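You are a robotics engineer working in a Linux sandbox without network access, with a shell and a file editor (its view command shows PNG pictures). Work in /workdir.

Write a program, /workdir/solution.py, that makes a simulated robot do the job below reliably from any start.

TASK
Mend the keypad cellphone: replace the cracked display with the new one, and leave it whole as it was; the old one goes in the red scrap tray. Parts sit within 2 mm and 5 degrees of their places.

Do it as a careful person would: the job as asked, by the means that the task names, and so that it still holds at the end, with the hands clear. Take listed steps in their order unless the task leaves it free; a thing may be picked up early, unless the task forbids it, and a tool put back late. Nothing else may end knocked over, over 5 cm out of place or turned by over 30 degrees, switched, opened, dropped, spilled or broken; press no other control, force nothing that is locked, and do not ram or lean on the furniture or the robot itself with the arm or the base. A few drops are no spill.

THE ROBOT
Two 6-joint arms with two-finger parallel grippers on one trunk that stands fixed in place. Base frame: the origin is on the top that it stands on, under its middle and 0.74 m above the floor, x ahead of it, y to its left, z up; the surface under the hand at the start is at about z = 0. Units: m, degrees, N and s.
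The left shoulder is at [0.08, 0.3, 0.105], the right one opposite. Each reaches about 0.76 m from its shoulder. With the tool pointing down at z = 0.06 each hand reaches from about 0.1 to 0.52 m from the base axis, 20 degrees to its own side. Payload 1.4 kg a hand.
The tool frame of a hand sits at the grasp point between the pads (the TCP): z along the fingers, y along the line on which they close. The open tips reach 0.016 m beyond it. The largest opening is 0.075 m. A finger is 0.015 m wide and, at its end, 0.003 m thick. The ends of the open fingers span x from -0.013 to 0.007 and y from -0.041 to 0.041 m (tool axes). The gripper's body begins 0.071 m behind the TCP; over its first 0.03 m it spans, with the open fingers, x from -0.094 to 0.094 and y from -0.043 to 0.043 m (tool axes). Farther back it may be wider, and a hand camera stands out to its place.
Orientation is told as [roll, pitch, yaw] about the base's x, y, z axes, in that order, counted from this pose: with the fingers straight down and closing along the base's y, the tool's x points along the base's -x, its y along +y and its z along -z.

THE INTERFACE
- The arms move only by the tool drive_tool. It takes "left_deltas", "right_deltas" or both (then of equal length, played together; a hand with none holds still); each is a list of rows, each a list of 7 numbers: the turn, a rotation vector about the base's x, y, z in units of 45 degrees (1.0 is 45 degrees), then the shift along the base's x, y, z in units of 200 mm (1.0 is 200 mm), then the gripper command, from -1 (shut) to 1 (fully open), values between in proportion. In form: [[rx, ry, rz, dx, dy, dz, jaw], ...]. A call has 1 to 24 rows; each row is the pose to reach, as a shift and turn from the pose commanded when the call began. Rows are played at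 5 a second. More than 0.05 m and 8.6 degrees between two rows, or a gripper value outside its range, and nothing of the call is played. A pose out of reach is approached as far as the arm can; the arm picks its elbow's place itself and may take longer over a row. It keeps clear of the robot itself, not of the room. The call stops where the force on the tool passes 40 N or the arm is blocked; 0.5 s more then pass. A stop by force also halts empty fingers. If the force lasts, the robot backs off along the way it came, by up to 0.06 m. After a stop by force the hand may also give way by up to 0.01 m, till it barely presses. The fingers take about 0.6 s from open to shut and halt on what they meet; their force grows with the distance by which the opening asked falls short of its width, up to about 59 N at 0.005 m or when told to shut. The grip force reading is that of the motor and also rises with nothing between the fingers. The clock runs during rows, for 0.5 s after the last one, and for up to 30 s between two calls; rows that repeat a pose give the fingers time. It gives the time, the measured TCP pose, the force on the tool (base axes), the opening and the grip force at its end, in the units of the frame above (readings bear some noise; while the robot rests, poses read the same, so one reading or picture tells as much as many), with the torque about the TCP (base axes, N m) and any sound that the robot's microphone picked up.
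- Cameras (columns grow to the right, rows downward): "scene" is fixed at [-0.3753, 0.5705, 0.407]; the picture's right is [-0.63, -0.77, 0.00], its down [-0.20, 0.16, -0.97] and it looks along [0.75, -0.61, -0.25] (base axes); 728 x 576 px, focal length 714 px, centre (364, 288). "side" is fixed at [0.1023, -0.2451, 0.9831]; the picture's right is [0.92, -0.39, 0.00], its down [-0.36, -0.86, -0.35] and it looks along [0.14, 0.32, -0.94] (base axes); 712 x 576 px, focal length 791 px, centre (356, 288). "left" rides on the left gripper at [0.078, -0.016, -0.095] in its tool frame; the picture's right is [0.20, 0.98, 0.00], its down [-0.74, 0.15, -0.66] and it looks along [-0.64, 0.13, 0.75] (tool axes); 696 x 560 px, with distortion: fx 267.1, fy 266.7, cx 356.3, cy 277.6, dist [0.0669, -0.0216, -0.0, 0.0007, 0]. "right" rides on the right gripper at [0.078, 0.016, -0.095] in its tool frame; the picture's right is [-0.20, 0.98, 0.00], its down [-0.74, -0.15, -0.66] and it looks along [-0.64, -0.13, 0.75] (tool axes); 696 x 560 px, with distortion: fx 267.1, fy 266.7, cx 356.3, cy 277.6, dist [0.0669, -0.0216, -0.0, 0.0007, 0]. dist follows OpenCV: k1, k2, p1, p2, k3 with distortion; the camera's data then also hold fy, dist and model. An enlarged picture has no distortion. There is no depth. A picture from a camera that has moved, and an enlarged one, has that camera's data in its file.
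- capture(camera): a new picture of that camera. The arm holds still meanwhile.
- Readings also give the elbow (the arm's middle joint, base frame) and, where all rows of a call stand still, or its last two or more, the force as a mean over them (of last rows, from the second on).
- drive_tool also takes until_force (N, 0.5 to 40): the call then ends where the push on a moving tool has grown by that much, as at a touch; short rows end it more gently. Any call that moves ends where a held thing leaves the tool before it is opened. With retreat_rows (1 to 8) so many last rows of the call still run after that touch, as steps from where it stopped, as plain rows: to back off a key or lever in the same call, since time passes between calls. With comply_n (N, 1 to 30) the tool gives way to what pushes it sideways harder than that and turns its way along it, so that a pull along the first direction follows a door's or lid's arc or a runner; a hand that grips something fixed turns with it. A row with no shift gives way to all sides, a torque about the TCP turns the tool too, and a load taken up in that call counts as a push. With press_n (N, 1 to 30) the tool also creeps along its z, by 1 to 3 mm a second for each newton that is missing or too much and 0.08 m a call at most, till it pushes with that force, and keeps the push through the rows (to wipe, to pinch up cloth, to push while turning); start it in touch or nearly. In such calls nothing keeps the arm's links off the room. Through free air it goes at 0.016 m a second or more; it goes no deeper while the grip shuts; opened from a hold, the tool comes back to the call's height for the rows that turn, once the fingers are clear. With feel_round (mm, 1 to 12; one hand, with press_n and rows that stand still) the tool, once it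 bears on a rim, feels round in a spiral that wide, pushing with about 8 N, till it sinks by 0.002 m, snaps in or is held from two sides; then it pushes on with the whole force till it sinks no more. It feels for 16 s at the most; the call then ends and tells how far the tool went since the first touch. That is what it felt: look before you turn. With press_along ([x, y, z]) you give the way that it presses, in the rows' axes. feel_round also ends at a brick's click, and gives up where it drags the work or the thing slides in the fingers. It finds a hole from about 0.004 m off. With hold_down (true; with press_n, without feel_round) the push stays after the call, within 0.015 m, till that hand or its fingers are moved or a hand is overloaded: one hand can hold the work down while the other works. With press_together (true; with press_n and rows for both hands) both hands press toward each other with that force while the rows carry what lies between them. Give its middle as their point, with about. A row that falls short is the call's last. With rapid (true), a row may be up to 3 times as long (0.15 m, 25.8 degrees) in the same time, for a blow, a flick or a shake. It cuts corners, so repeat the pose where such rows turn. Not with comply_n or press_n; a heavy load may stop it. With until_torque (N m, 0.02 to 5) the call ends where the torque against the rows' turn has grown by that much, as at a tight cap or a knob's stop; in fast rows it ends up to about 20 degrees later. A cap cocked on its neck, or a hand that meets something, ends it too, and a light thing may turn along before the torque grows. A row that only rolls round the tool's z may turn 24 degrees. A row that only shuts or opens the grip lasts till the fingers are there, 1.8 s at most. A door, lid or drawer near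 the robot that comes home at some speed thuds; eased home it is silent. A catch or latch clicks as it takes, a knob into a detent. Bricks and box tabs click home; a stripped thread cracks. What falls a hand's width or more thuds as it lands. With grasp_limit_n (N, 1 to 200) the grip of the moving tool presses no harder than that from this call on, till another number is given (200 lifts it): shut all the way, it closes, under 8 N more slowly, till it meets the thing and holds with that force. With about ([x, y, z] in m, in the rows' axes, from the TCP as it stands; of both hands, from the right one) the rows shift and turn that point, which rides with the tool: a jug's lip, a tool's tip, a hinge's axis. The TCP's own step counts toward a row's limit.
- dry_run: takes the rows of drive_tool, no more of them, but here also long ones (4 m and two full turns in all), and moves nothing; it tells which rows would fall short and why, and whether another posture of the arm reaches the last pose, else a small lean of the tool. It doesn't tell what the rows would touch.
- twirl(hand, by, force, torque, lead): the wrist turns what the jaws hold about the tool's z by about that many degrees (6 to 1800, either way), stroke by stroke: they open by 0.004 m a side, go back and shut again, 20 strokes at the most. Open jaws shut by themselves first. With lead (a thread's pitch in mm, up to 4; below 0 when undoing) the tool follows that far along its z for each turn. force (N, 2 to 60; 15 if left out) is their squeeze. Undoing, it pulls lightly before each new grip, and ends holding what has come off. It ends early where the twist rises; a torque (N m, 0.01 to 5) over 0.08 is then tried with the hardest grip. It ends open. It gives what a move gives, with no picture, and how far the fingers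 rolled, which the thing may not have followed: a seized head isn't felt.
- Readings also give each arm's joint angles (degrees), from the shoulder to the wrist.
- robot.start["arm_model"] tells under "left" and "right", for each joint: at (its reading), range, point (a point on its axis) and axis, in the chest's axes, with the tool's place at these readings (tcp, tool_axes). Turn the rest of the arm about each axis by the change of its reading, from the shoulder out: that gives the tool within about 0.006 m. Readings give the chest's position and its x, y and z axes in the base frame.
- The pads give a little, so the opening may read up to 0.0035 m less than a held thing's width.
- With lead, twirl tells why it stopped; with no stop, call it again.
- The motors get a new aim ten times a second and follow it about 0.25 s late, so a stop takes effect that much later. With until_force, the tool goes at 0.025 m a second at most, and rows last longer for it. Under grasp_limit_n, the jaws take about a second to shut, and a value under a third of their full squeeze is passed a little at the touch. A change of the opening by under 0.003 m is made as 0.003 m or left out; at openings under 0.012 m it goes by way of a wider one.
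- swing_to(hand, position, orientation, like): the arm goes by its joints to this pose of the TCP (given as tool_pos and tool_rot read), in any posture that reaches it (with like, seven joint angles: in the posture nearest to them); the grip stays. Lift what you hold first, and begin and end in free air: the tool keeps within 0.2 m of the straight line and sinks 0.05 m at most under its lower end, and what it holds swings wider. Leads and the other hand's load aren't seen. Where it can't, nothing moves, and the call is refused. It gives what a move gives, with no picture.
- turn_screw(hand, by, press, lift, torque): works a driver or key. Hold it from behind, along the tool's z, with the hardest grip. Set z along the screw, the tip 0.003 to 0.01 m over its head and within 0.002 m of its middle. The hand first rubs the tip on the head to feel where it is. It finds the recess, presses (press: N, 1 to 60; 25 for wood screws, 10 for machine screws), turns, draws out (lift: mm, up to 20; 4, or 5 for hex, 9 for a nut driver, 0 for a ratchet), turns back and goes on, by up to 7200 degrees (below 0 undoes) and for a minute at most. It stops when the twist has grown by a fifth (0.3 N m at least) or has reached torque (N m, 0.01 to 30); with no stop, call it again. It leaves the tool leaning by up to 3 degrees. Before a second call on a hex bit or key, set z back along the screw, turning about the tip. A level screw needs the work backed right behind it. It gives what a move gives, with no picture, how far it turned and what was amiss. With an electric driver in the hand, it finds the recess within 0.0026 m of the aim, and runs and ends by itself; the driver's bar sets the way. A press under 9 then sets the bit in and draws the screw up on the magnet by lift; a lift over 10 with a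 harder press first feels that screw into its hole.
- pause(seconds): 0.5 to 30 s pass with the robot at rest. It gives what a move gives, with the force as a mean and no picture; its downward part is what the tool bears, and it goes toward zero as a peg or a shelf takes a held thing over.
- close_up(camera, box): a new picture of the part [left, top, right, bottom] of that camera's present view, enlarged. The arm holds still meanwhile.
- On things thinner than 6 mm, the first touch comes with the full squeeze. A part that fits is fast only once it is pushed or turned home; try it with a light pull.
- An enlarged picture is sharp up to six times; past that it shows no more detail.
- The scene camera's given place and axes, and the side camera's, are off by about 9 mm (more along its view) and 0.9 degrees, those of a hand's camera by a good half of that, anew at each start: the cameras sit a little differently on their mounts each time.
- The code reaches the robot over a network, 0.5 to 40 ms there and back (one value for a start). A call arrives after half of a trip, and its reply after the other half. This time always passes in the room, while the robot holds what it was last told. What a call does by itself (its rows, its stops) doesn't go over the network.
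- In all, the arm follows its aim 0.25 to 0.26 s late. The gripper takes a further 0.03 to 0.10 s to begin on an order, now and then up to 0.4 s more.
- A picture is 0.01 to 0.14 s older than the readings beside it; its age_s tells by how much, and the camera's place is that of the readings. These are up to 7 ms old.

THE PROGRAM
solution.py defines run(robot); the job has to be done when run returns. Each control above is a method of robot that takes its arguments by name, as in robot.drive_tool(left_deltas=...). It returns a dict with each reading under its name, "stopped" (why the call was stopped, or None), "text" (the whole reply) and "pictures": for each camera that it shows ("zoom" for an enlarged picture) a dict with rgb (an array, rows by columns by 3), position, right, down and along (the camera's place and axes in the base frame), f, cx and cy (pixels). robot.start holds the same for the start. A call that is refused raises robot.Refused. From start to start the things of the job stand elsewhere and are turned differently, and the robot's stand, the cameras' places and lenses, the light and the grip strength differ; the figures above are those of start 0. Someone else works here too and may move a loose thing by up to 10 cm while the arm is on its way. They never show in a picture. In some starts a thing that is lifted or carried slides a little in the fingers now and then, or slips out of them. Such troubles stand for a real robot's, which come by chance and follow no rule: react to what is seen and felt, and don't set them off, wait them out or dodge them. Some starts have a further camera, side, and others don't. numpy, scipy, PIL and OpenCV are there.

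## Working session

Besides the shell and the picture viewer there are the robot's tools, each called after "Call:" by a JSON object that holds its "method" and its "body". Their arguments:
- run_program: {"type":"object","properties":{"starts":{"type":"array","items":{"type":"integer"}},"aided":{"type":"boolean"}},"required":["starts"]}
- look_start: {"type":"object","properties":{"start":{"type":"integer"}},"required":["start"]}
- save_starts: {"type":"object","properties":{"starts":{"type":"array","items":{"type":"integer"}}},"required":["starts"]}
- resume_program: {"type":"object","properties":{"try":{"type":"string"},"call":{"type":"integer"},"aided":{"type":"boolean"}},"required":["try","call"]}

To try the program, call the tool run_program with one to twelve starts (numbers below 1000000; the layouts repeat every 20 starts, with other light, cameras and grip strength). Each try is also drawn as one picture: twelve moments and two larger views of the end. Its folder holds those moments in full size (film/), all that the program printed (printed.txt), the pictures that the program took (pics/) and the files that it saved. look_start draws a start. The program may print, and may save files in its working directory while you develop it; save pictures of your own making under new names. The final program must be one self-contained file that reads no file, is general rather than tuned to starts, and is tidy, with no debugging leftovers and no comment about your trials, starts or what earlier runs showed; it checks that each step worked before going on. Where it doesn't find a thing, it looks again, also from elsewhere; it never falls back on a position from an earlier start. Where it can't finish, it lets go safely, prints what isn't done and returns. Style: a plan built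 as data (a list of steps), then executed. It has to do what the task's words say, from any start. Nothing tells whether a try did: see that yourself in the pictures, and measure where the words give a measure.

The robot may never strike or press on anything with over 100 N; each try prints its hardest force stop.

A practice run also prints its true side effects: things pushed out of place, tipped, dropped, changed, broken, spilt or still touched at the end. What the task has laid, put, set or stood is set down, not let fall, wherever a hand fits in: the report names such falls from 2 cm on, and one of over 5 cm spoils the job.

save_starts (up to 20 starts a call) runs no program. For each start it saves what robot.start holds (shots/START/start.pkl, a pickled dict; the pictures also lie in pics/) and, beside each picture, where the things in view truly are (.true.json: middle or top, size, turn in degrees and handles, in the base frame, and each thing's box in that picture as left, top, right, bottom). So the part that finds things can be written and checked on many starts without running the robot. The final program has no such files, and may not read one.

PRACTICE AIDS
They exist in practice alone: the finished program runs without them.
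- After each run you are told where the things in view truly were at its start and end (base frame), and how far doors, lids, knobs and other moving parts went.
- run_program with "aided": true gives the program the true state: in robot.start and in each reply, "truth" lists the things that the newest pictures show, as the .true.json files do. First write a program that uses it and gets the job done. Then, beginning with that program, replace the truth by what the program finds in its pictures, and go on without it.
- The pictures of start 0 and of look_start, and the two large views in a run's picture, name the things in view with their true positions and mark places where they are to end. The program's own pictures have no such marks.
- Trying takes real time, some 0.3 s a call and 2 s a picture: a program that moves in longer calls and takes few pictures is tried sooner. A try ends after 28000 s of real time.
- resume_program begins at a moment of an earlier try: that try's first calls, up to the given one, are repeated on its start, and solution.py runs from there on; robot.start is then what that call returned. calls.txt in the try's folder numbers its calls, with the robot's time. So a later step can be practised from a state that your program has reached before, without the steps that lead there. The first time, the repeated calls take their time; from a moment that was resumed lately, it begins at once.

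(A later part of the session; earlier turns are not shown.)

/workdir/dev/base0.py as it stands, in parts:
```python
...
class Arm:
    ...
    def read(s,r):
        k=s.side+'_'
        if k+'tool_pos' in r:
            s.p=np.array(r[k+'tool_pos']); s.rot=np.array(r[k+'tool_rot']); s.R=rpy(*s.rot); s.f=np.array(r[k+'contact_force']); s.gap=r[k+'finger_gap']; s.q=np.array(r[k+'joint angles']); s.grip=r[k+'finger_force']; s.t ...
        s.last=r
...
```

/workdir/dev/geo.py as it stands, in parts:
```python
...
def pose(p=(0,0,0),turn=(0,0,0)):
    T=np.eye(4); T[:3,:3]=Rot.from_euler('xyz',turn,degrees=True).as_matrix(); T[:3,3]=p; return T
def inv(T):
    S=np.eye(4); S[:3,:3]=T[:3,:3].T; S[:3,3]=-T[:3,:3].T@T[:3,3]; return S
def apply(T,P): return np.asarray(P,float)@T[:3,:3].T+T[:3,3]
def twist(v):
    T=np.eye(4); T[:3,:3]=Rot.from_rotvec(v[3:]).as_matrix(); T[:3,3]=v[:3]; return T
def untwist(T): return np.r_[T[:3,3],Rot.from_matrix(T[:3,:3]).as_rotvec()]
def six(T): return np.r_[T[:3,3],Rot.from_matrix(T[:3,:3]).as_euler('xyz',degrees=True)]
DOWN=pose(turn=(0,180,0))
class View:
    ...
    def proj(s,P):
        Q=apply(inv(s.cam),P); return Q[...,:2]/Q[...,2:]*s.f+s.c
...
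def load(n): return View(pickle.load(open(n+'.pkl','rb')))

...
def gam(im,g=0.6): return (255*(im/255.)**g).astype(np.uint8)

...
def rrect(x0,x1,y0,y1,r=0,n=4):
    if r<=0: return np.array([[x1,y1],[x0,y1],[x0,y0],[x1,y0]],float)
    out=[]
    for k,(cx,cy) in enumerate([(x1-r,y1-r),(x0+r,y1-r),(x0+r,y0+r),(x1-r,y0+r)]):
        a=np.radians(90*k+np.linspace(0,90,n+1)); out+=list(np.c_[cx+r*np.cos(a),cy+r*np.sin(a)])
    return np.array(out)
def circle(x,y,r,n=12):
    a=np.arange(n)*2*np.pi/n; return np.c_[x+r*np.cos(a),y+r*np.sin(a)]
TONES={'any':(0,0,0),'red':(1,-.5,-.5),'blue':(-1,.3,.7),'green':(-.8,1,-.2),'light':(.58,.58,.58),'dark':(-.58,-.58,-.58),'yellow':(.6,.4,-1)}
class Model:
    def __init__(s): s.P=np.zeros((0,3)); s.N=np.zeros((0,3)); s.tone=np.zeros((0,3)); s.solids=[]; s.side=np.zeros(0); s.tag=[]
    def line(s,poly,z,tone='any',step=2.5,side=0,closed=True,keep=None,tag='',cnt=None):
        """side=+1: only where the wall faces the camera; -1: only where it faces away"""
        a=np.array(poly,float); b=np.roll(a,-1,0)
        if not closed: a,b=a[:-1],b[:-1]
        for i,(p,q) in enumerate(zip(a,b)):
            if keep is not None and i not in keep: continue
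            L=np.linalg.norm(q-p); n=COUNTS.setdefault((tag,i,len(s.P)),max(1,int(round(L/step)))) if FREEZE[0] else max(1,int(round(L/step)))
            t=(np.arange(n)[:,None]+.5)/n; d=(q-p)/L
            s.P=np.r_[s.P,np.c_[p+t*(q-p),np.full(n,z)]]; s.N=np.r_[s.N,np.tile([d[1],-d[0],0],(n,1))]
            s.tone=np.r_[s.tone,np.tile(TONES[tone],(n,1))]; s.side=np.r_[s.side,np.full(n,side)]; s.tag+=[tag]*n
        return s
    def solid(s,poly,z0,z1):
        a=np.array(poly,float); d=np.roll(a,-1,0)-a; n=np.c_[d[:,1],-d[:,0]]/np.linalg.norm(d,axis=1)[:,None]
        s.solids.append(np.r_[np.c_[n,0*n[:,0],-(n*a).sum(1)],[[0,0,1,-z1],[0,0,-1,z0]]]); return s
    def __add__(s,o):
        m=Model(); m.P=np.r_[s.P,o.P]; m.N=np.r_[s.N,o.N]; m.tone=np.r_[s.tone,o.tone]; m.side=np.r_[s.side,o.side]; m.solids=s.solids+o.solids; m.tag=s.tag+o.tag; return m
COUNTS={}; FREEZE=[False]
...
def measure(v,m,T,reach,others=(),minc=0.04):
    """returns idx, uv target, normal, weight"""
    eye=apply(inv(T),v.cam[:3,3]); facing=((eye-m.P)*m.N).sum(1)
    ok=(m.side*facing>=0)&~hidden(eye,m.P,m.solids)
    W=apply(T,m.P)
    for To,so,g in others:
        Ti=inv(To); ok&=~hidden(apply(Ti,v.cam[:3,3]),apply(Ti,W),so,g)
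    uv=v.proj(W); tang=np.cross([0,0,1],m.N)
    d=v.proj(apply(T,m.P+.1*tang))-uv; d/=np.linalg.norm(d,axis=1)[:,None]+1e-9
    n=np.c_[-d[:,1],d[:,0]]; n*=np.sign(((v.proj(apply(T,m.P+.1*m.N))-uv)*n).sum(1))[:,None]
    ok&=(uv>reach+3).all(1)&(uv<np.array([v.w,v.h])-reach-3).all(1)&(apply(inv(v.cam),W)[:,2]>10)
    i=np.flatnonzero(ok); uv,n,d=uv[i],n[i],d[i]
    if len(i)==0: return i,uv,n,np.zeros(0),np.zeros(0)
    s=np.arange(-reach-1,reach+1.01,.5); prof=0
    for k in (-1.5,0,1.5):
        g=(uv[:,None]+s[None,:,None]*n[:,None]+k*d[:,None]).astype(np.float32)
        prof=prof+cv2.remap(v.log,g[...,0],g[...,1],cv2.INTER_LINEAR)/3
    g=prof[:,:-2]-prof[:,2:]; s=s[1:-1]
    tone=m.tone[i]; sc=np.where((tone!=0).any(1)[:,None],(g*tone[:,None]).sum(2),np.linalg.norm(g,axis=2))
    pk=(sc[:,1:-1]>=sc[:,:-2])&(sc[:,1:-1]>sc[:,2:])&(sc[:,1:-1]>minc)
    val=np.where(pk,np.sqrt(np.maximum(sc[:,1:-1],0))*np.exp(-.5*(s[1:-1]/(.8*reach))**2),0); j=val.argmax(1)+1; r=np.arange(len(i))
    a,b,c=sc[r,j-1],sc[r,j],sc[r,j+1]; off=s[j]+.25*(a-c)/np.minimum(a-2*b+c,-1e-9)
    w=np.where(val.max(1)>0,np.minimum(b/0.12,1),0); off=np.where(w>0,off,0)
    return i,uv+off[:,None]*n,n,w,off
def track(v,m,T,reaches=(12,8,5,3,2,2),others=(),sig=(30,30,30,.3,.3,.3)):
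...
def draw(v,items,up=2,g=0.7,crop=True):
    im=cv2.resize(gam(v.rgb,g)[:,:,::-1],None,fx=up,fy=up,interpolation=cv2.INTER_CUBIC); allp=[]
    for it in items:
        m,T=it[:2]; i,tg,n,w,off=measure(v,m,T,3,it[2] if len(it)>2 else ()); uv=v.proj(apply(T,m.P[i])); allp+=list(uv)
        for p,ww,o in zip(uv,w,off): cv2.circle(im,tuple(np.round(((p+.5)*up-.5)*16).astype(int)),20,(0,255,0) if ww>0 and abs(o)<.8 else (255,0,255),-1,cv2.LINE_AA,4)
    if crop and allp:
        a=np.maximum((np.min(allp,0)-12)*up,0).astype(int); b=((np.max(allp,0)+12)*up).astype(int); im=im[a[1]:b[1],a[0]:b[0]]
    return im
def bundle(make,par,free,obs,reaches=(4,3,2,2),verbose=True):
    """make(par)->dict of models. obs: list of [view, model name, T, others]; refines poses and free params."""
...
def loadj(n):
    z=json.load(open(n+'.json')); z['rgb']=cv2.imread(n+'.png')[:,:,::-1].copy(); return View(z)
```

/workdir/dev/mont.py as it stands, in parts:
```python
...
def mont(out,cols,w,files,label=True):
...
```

View /workdir/v/a.png

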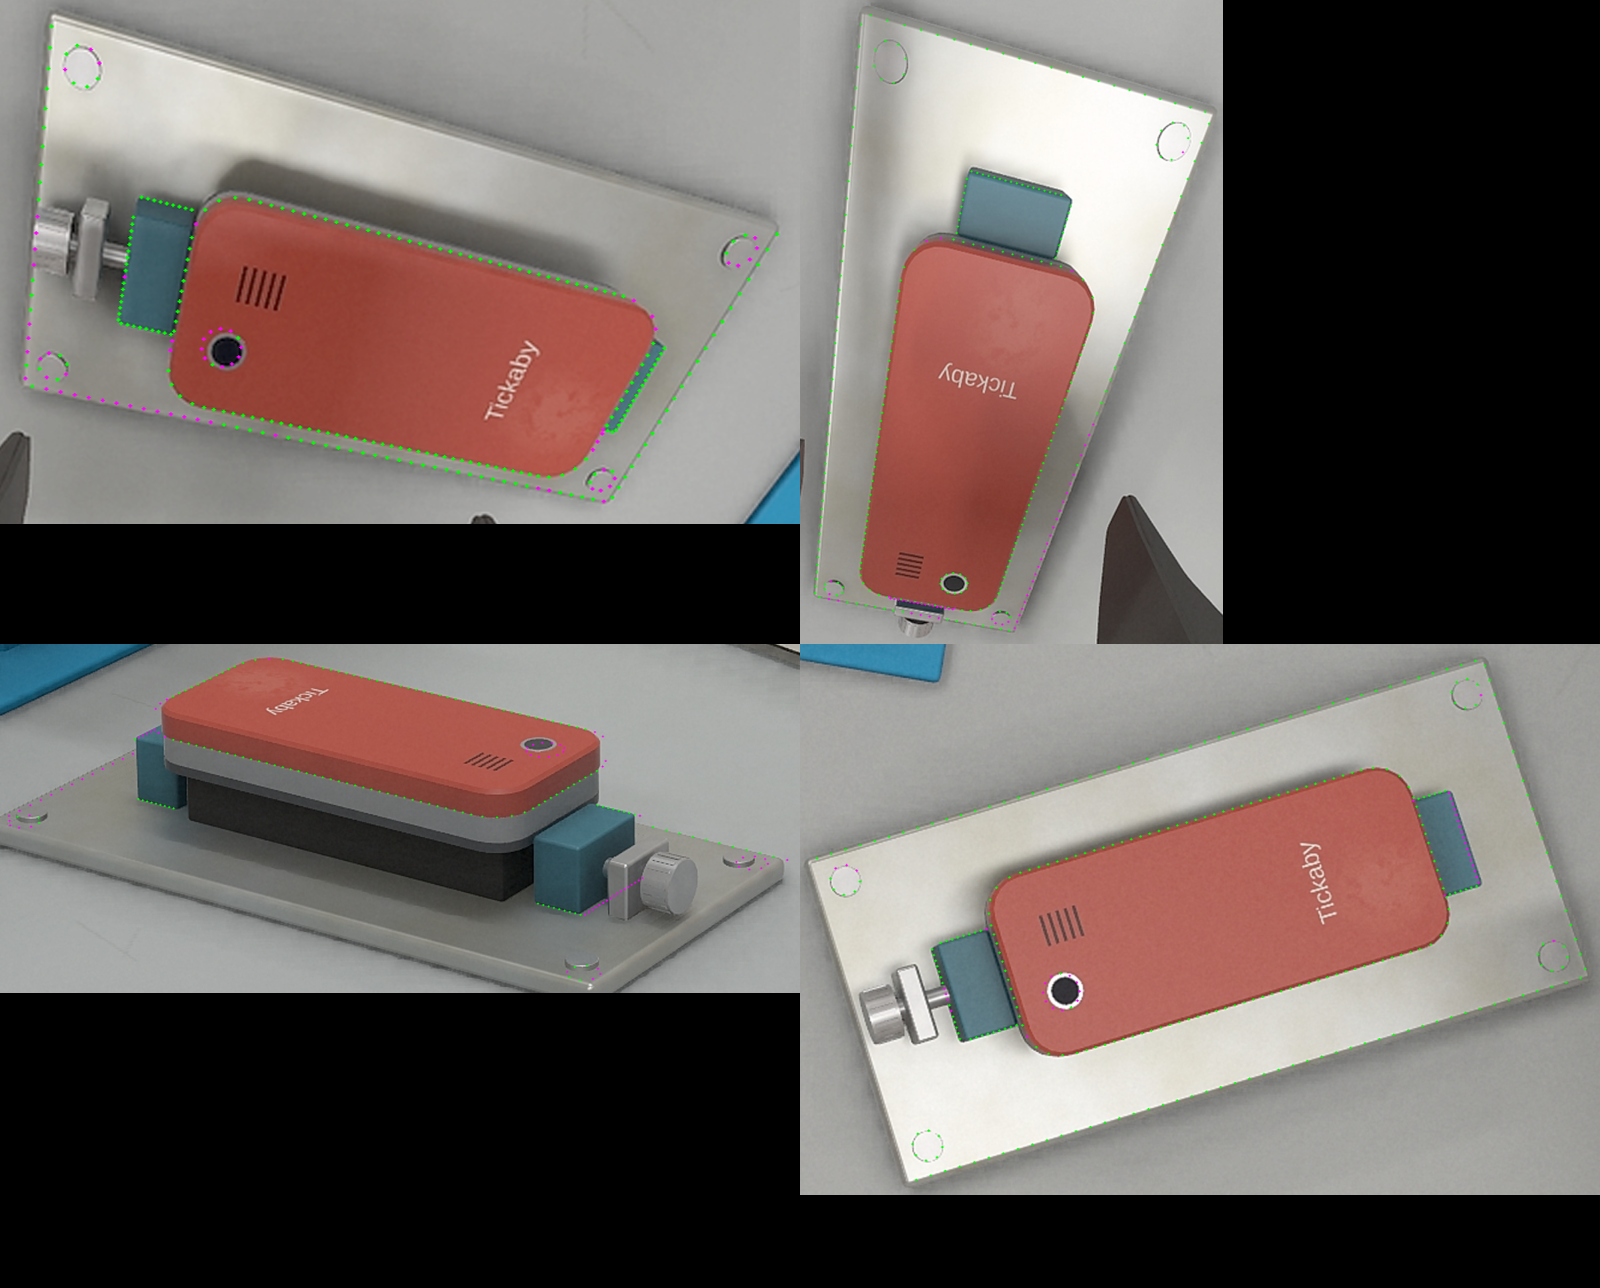

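```bash
cd /workdir; python3 - <<'EOF'
import sys; sys.path.insert(0,'/workdir/dev')
from geo import *
v=loadj('runs/002_start6/pics/006_zoom')
im=cv2.resize(gam(v.rgb[200:560],0.7)[:,:,::-1],None,fx=2.5,fy=2.5,interpolation=cv2.INTER_CUBIC)
cv2.imwrite('v/a.png',im)
EOF
```

```text
(no output)
```

View /workdir/v/a.png

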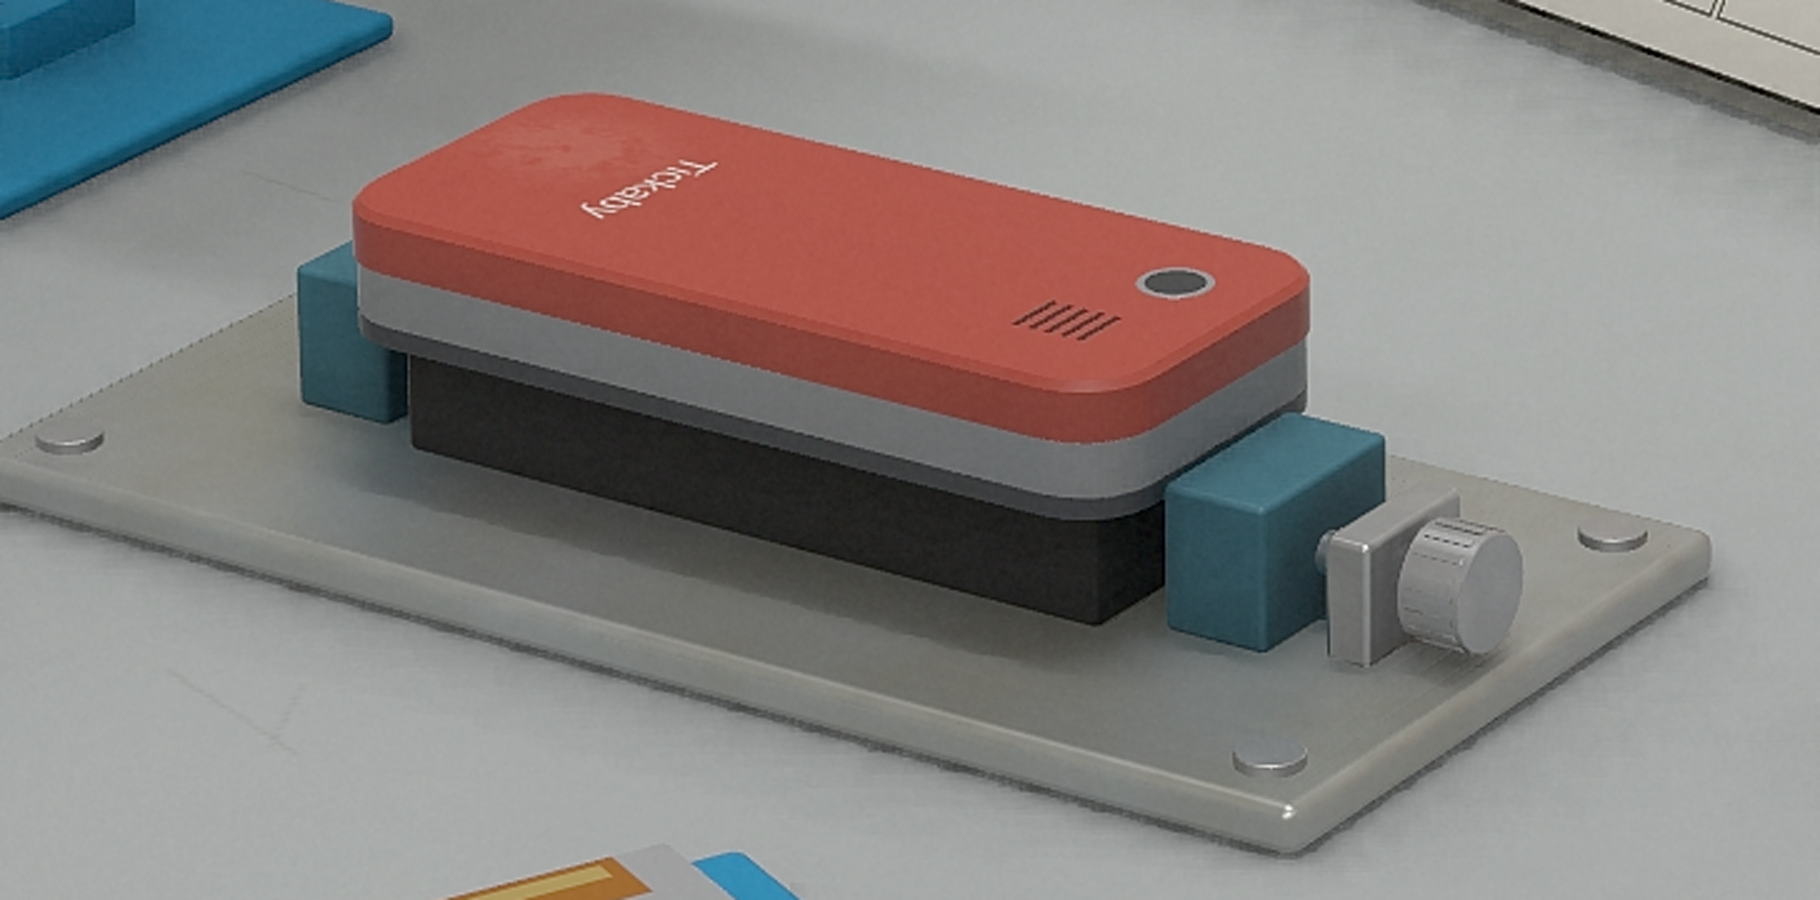

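```bash
cd /workdir; cat > dev/t2.py <<'EOF'
import sys; sys.path.insert(0,'/workdir/dev')
from geo import *; from mont import mont
def cover(p):
    o=rrect(-p['L']/2,p['L']/2,-p['W']/2,p['W']/2,p['r']); t=rrect(-p['L']/2+p['b'],p['L']/2-p['b'],-p['W']/2+p['b'],p['W']/2-p['b'],p['r']-p['b'])
    m=Model().line(o,p['z0'],'red',side=1,tag='a').line(o,p['z2'],'red',side=-1,tag='b').solid(o,22,p['z2']).solid(t,22,p['z1'])
    m.line(circle(p['lx'],p['ly'],p['lr']),p['z1']+p['lz'],'dark',tag='l')
    m.line(circle(p['lx'],p['ly'],p['lr2']),p['z1']+p['lz'],'blue',tag='l2')
    return m
def holder(p):
    m=Model()
    m.line(rrect(-p['px'],p['px'],-p['py'],p['py']),p['pz'],'any',side=-1,step=4,tag='p')
    for sx in (1,-1):
        for sy in (1,-1): m.line(circle(sx*p['bx'],sy*p['by'],p['br'],8),p['bz'],'any',tag='bolt')
    j=rrect(-p['j1'],-p['j0'],-p['jy'],p['jy']); m.line(j,p['jz'],'blue',keep=(0,1,2),side=-1,tag='j',step=1.5).line(j,p['jzb'],'blue',keep=(0,1,2),side=1,tag='j',step=1.5).solid(j,p['jzb'],p['jz'])
    j=rrect(p['j0'],p['j2'],-p['jy'],p['jy']); m.line(j,p['jz'],'blue',keep=(0,2,3),side=-1,tag='k',step=1.5).line(j,p['jzb'],'blue',keep=(0,2,3),side=1,tag='k',step=1.5).solid(j,p['jzb'],p['jz'])
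    m.solid(rrect(74,100,-11,11),6,21).solid(rrect(-50,50,-18,18),6,22)
    return m
if __name__=='__main__':
  par=dict(L=113,W=48,r=10,b=1,z0=31.4,z1=38.6,z2=37.7,lx=44,ly=9,lr=3.6,lr2=4.6,lz=0.1,px=94.5,py=44.5,pz=5.5,bx=87,by=37,br=4,bz=7,j0=56,j1=69.5,j2=70,jy=13,jz=23.5,jzb=6)
  obs=pickle.load(open('v/obs2.pkl','rb'))
  v=obs[8][0]; uv=np.array([[69,436],[1270,753],[1612,533],[1175,283],[1265,651]])/2.5+[0,200]-.3
  X=np.array([[-87,-37,7],[87,-37,7],[87,37,7],[44,9,38.6],[70,-13,6]])
  from scipy.optimize import least_squares
  T=pose((355,160,0),(0,0,-90)); s=least_squares(lambda x:(v.proj(apply(T@twist(x),X))-uv).ravel(),np.zeros(6)); obs[8][2]=T@twist(s.x); print(s.fun)
  mk=lambda p:{'c':cover(p)+holder(p)}
  for o in obs: o[2],q=track(o[0],mk(par)['c'],o[2],(8,8,6,5,4,3))
  par=bundle(mk,par,['W','r','z2','z0','lx','ly','lr','lr2','px','py','pz','bx','by','br','bz','j1','j2','jy','jz','jzb'],obs,(5,4,4,3,3,2,2))
  for o in obs: print(six(o[2]))
  pickle.dump(obs,open('v/obs3.pkl','wb'))
  m=mk(par)['c']
  mont('v/a.png',2,700,[draw(obs[k][0],[(m,obs[k][2])]) for k in (1,7,8,9)])
EOF
python3 dev/t2.py
```

```text
[-0.12  0.03  0.44 -0.52  0.08 -0.77  1.11  0.31 -1.5   0.96]
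W=47.95±0.02 r=9.31±0.07 z2=37.92±0.04 z0=31.59±0.05 lx=44.11±0.04 ly=8.10±0.03 lr=3.61±0.03 lr2=4.80±0.02 px=94.19±0.04 py=43.90±0.02 pz=5.67±0.06 bx=86.84±0.04 by=36.42±0.03 br=4.04±0.02 bz=6.99±0.08 j1=70.02±0.03 j2=69.77±0.06 jy=12.99±0.02 jz=23.51±0.05 jzb=6.57±0.07 | med 0.11910938236170564
[361.11 146.21   3.     3.8   -1.96 -90.58]
[358.3  143.7   -1.67   3.33  -2.58 -91.15]
[357.58 147.9   -0.6    3.37  -3.9  -91.08]
[355.76 142.44   1.22   1.92  -3.29 -91.3 ]
[355.17 144.49   1.04   2.08  -3.31 -91.22]
[353.79 142.68   4.34   1.62  -3.49 -91.26]
[353.49 148.94  -0.57   1.84  -3.67 -90.34]
[353.84 145.69   1.35   2.    -3.46 -91.3 ]
[347.29 168.12  -3.82  -0.16  -0.14 -89.59]
[357.87 150.08  -1.79  -0.36  -1.07 -89.38]
```

View /workdir/v/a.png

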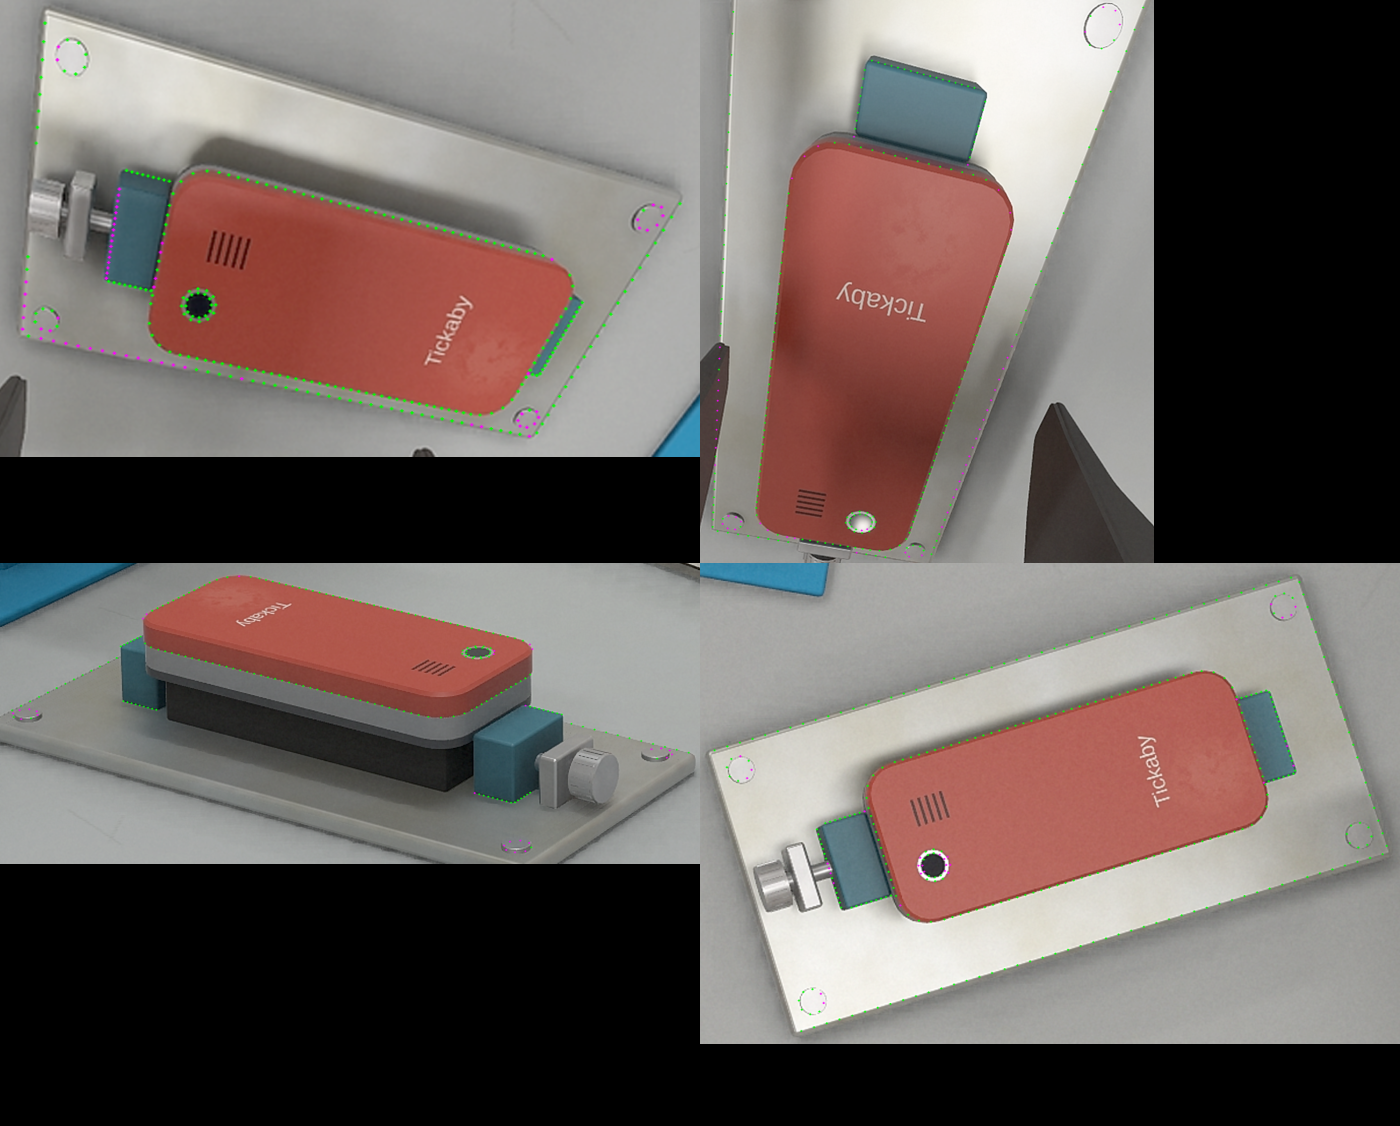

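```bash
cd /workdir; python3 - <<'EOF'
import sys; sys.path.insert(0,'/workdir/dev')
from geo import *
d='runs/004_start6/'
def crop(n,x0,y0,x1,y1,k,g=0.45):
    v=load(d+n); return cv2.resize(gam(v.rgb[y0:y1,x0:x1],g)[:,:,::-1],None,fx=k,fy=k,interpolation=cv2.INTER_CUBIC)
a=crop('j20',230,130,480,330,4); b=crop('fs0',220,320,420,520,4)
c=crop('fs2',70,290,170,490,4); e=crop('fs2',440,300,540,500,4); f=crop('fs1',130,320,380,520,4)
cv2.imwrite('v/a.png',cv2.resize(np.vstack([np.hstack([a,b]),np.hstack([c,e,f])]),None,fx=.75,fy=.75,interpolation=cv2.INTER_AREA))
for n in ['fs0','fs1','fs2']:
    v=load(d+n); print(v.f, np.linalg.norm(v.cam[:3,3]-v.z['tool_p']*1000), v.proj(v.z['tool_p']*1000))
EOF
```

```text
4544.3 1006.103677560121 [367.18 375.08]
4544.3 1005.7967587937436 [371.21 378.34]
4544.3 1006.4445041829181 [370.48 377.03]
```

View /workdir/v/a.png

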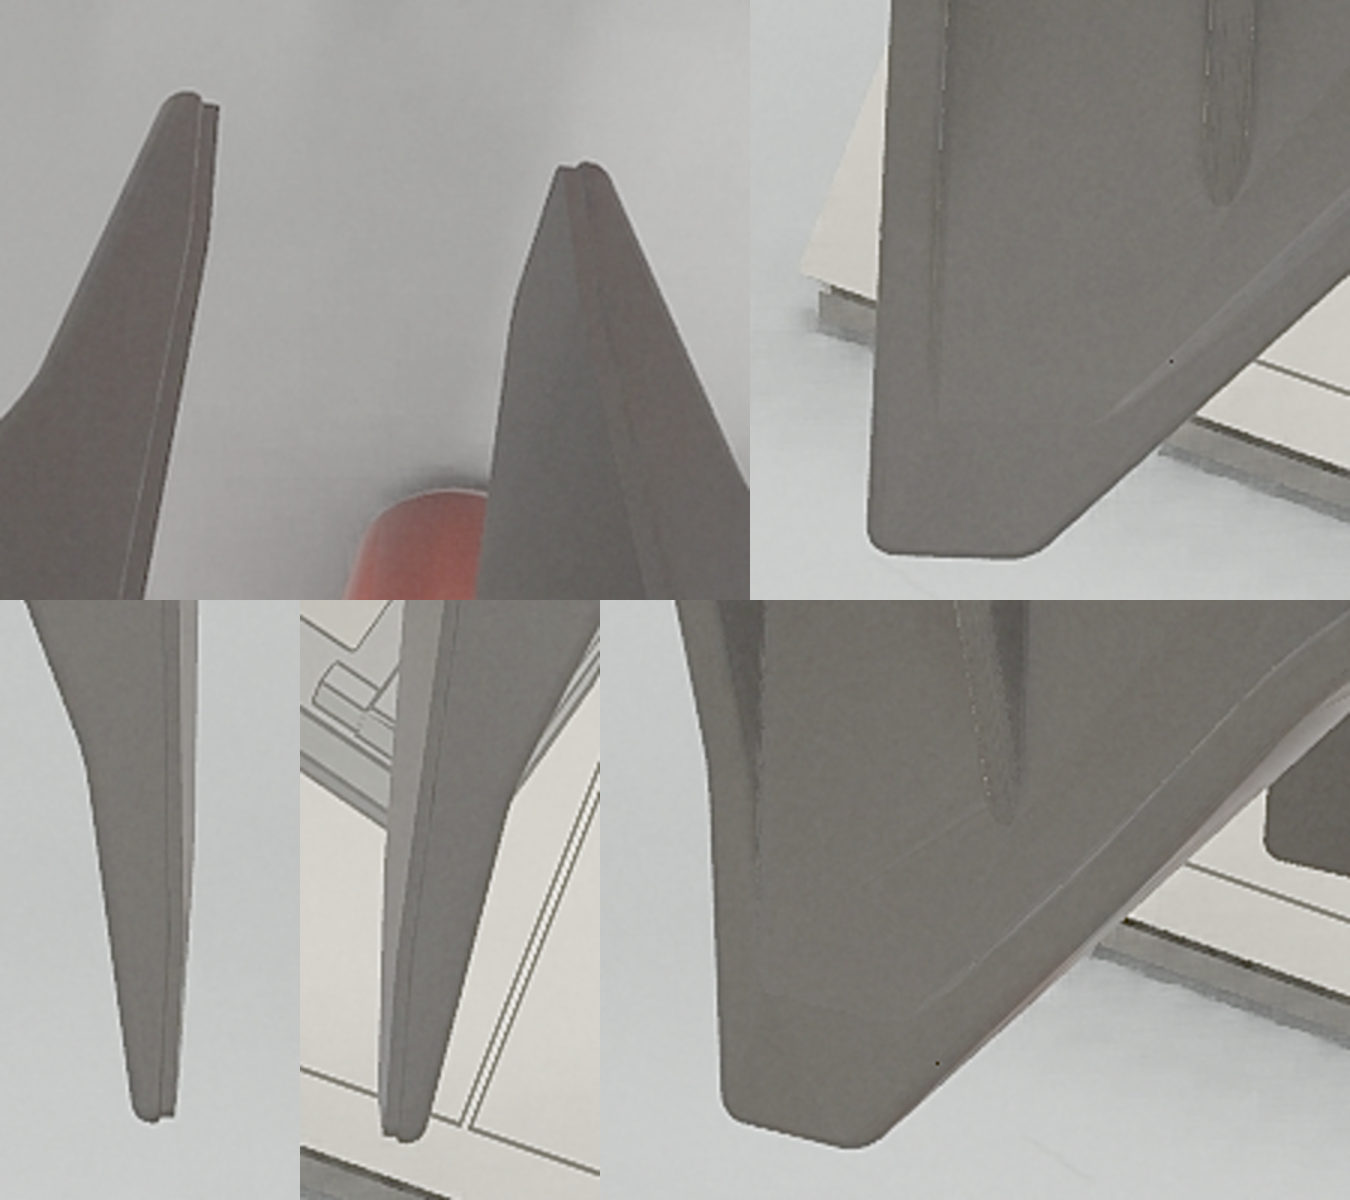

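```bash
cd /workdir; python3 - <<'EOF'
import re
s=open('dev/geo.py').read()
s=s.replace("s.solids=[]; s.side=np.zeros(0); s.tag=[]","s.solids=[]; s.side=np.zeros(0); s.tag=[]; s.D=np.zeros((0,3))")
s=s.replace("s.tone=np.r_[s.tone,np.tile(TONES[tone],(n,1))]; s.side","s.D=np.r_[s.D,np.tile([d[0],d[1],0],(n,1))]; s.tone=np.r_[s.tone,np.tile(TONES[tone],(n,1))]; s.side")
s=s.replace("    def solid(s,poly","""    def seg(s,p,q,out,tone,n,side=0):
        p,q=np.array(p,float),np.array(q,float); t=(np.arange(n)[:,None]+.5)/n; d=(q-p)/np.linalg.norm(q-p)
        s.P=np.r_[s.P,p+t*(q-p)]; s.N=np.r_[s.N,np.tile(out,(n,1))]; s.D=np.r_[s.D,np.tile(d,(n,1))]
        s.tone=np.r_[s.tone,np.tile(TONES[tone],(n,1))]; s.side=np.r_[s.side,np.full(n,side)]; s.tag+=['']*n; return s
    def solid(s,poly""")
s=s.replace("m.tag=s.tag+o.tag;","m.tag=s.tag+o.tag; m.D=np.r_[s.D,o.D];")
s=s.replace("tang=np.cross([0,0,1],m.N)","tang=m.D")
open('dev/geo.py','w').write(s)
EOF
cat > dev/t3.py <<'EOF'
import sys; sys.path.insert(0,'/workdir/dev')
from geo import *; from mont import mont
def fingers(p,gap):
    m=Model()
    for s in (1,-1):
        g=gap/2
        m.seg((6.5,s*(g+p['t0']),14),(6.5,s*(g+p['t1']),-8),(0,s,0),'dark',22)
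        m.seg((6.5,s*(g+p['t2']),-14),(6.5,s*(g+p['t3']),-26),(0,s,0),'dark',12)
        m.seg((5,s*(g+p['i0']),p['zt']),(-4,s*(g+p['i0']),p['zt']),(0,-s,0),'dark',9)
        m.seg((p['x1'],s*(g+p['i1']),14),(p['x2'],s*(g+p['i2']),-6),(0,-s,0),'dark',16)
        m.seg((6,s*(g+1.1),16),(6,s*(g+2.0),16),(0,0,1),'dark',4)
    return m
FP=dict(t0=2.9,t1=7,t2=9,t3=14,i0=0,zt=15.7,x1=-7.5,x2=-29,i1=0,i2=0)
if __name__=='__main__':
  par=FP; obs=[]
  for n in ['j75','j50','j35','j20']:
    v=load('runs/004_start6/'+n); T=np.eye(4); T[:3,:3]=v.z['tool_R']; T[:3,3]=v.z['tool_p']*1000
    print(six(inv(T)@v.cam))
    T2,q=track(v,fingers(par,v.z['gap']*1000),T,(30,20,12,8,5,3,2),sig=(5,5,5,.003,.003,.003)); print(six(inv(T)@T2),q['frac']); obs.append([v,n,T2]); v.T=T
  mk=lambda p:{o[1]:fingers(p,o[0].z['gap']*1000) for o in obs}
  from scipy.optimize import least_squares
  free=['t0','t1','t2','t3','zt','x1','x2','i2']; x=np.r_[untwist(inv(obs[0][0].T)@obs[0][2]),[par[k] for k in free]]
  for reach in (8,6,4,3,2,2):
    M=mk(par); ms=[measure(o[0],M[o[1]],o[0].T@twist(x[:6]),reach) for o in obs]
    def res(x):
        M=mk({**par,**dict(zip(free,x[6:]))})
        return np.concatenate([((o[0].proj(apply(o[0].T@twist(x[:6]),M[o[1]].P[i]))-tg)*n).sum(1)*w for o,(i,tg,n,w,off) in zip(obs,ms)]+[x[3:6]/0.01*.5,(x[6:]-[FP[k] for k in free])*.3])
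    s=least_squares(res,x,loss='cauchy',f_scale=.5,x_scale=[1,1,1,.01,.01,.01]+[1]*len(free)); x=s.x; par={**par,**dict(zip(free,x[6:]))}
  print(six(twist(x[:6])),{k:round(float(v),2) for k,v in par.items()},np.median(abs(s.fun)))
  M=mk(par); mont('v/a.png',2,700,[draw(o[0],[(M[o[1]],o[0].T@twist(x[:6]))]) for o in (obs[0],obs[3])])
EOF
python3 dev/t3.py
```

```text
[ 77.1  -16.29 -95.63 -40.94   0.04  78.38]
[ 0.61 -0.33 -1.66  0.07  0.11  0.17] 0.6576576576576577
[ 77.01 -16.39 -95.63 -40.95   0.05  78.32]
[ 0.58 -0.37 -2.09  0.28  0.34 -0.03] 0.7301587301587301
[ 77.03 -16.36 -95.63 -40.93   0.04  78.35]
[ 0.84 -0.39 -2.35  0.22  0.37 -0.01] 0.746031746031746
[ 76.93 -16.39 -95.65 -40.91  -0.03  78.3 ]
[-0.77  0.18 -0.25 -0.03  0.12  0.09] 0.5238095238095238
[ 0.67 -0.35 -1.12 -0.01 -1.62  0.12] {'t0': 3.02, 't1': 6.62, 't2': 7.89, 't3': 12.59, 'i0': 0.0, 'zt': 15.14, 'x1': -6.09, 'x2': -24.04, 'i1': 0.0, 'i2': 0.17} 0.23574333508893747
```

View /workdir/v/a.png

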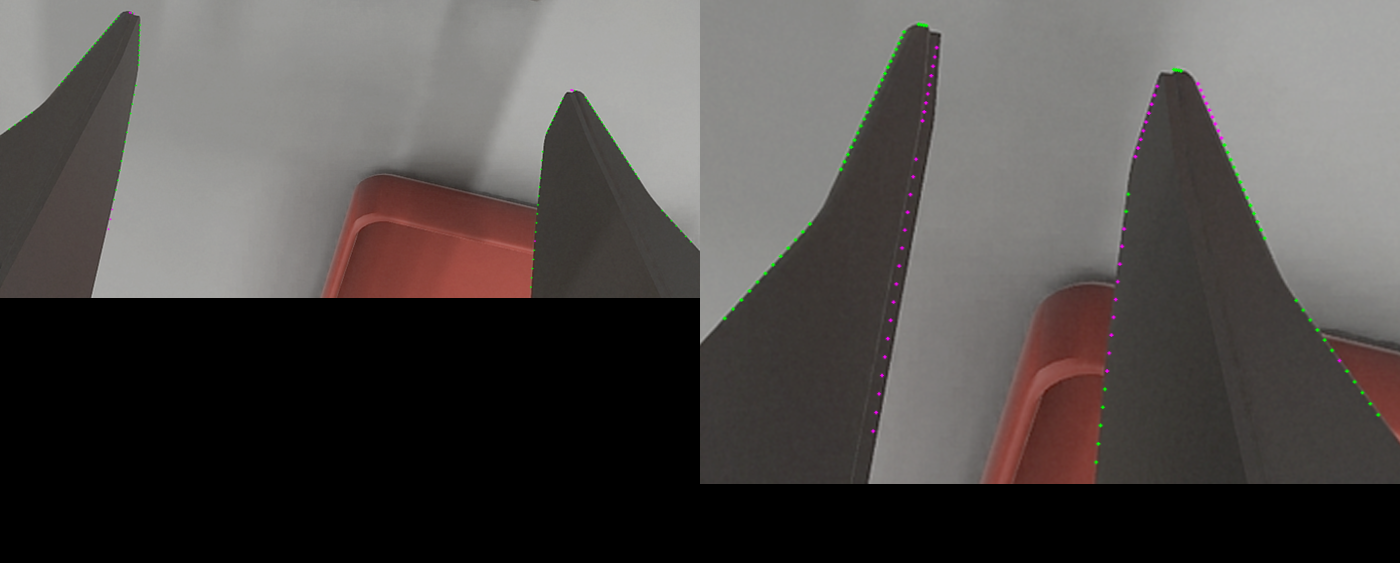

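```bash
cd /workdir; python3 - <<'EOF'
import sys; sys.path.insert(0,'/workdir/dev')
from geo import *; from t3 import *
from scipy.optimize import least_squares
# joint fit of the finger shape on all start pictures + the zoomed ones
def fingers(p,gap):
    m=Model()
    for s in (1,-1):
        g=gap/2
        m.seg((6.5,s*(g+p['t0']),14),(6.5,s*(g+p['t1']),-8),(0,s,0),'dark',12)
        m.seg((6.5,s*(g+p['t2']),-14),(6.5,s*(g+p['t3']),-36),(0,s,0),'dark',10)
        m.seg((5,s*(g+p['i0']),p['zt']),(-4,s*(g+p['i0']),p['zt']),(0,-s,0),'dark',6,side=1)
        m.seg((p['x1'],s*(g+p['i0']),14),(p['x2'],s*(g+p['i2']),-6),(0,-s,0),'dark',10,side=1)
        m.seg((6,s*(g+1.1),16),(6,s*(g+2.0),16),(0,0,1),'dark',3)
    return m
FP=dict(t0=3,t1=6.6,t2=7.9,t3=16.5,i0=0,zt=15.3,x1=-6.5,x2=-25,i2=0.1); par=FP
groups=[]
g=[]
for n in ['j75','j50','j35']:
    v=load('runs/004_start6/'+n); T=np.eye(4); T[:3,:3]=v.z['tool_R']; T[:3,3]=v.z['tool_p']*1000; v.cam=inv(T)@v.cam; g.append((v,v.z['gap']*1000))
groups.append([g,np.array([.67,-.35,-1.1,0,0,0]),3])
for s in range(20):
    d=pickle.load(open(f'shots/{s}/start.pkl','rb'))
    for h in ('left','right'):
        v=View(d['pictures'][h]); T=pose(np.array(d[h+'_tool_pos'])*1000,d[h+'_tool_rot'])@DOWN; v.cam=inv(T)@v.cam; gap=d[h+'_finger_gap']*1000
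        T2,q=track(v,fingers(par,gap),np.eye(4),(20,14,10,6,4,3,2),sig=(5,5,5,.008,.008,.008))
        if q['frac']>.85: groups.append([[(v,gap)],untwist(T2),1])
        if s<6: print(s,h,round(v.f),six(v.cam),six(T2),round(q['frac'],2))
print(len(groups))
free=list(FP)
for reach in (4,3,2):
    ms=[[measure(v,fingers(par,gap),twist(G[1]),reach) for v,gap in G[0]] for G in groups]
    def res(x):
        p=dict(zip(free,x)); out=[(x[:len(free)]-[FP[k] for k in free])*.3]; a=fingers(p,0); b=fingers(p,1).P-a.P
        for k,(G,mm) in enumerate(zip(groups,ms)):
            y=x[len(free)+6*k:][:6]; out.append(y[3:]/0.008*.25); out.append(y[:3]/4*.25)
            for (v,gap),(i,tg,n,w,off) in zip(G[0],mm): out.append(((v.proj(apply(twist(y),(a.P+b*gap)[i]))-tg)*n).sum(1)*w)
        return np.concatenate(out)
    x=np.r_[[par[k] for k in free],np.concatenate([G[1] for G in groups])]
    s=least_squares(res,x,loss='soft_l1',f_scale=.4,x_scale=[1]*len(free)+[1,1,1,.01,.01,.01]*len(groups),max_nfev=6); x=s.x; par=dict(zip(free,x))
    for k,G in enumerate(groups): G[1]=x[len(free)+6*k:][:6]
print({k:round(float(v),2) for k,v in par.items()},np.median(abs(s.fun)))
A=np.array([six(twist(G[1])) for G in groups]); print(A[0],A.mean(0),A.std(0))
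EOF
```

```text
0 left 267 [ 78.13 -15.25 -95.59 -41.12  -0.05  78.23] [-2.73  7.37  8.15  0.09 -0.93 -0.18] 1.0
0 right 267 [ 78.75  15.64 -94.37 -41.1   -0.   101.69] [-8.63  0.26  5.72 -0.15 -1.08  0.22] 0.99
1 left 267 [ 77.38 -17.05 -95.5  -41.16   0.04  78.36] [ 0.91 -4.83 -0.69  0.08 -0.94  0.19] 0.99
1 right 267 [ 76.69  16.69 -94.83 -41.05   0.04 101.75] [ 6.16 -4.06  1.63  0.22 -0.72  0.34] 0.96
2 left 267 [ 78.8  -15.55 -95.53 -40.97   0.04  78.32] [ 3.58  4.89 -4.56 -0.25 -1.02  0.13] 0.99
2 right 267 [ 78.17  15.27 -94.24 -41.    -0.04 101.72] [-2.66  0.65  7.64  0.19 -1.33  0.14] 0.93
3 left 267 [ 76.97 -16.59 -95.73 -41.     0.03  78.35] [ 2.45  0.88 -3.03 -0.13 -1.32  0.45] 0.99
3 right 267 [ 77.32  16.68 -94.36 -41.04   0.11 101.76] [-11.14  -0.66  -0.07  -0.33  -1.47   0.31] 1.0
4 left 267 [ 76.9  -16.42 -95.61 -40.95   0.01  78.3 ] [ 0.26 -2.68  2.58  0.2  -1.31 -0.21] 0.93
4 right 267 [ 77.48  16.99 -94.42 -41.    -0.02 101.69] [ 0.9   3.47 -0.74 -0.18 -1.52 -0.14] 1.0
5 left 267 [ 76.84 -15.99 -95.5  -41.     0.03  78.29] [-7.69 -2.11  2.21  0.32 -1.09 -0.41] 0.98
5 right 267 [ 78.65  16.84 -94.57 -41.     0.04 101.69] [ 2.73  1.75 -6.14  0.01 -1.05  0.22] 0.93
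40
{'t0': 2.91, 't1': 6.85, 't2': 8.5, 't3': 17.71, 'i0': 0.02, 'zt': 15.3, 'x1': -5.94, 'x2': -23.51, 'i2': 0.3} 0.0772195012497928
[ 0.59 -0.25 -1.32  0.3  -0.25  0.35] [-1.47  0.15  0.13  0.02 -0.17  0.12] [4.09 3.41 4.47 0.39 0.31 0.32]
```

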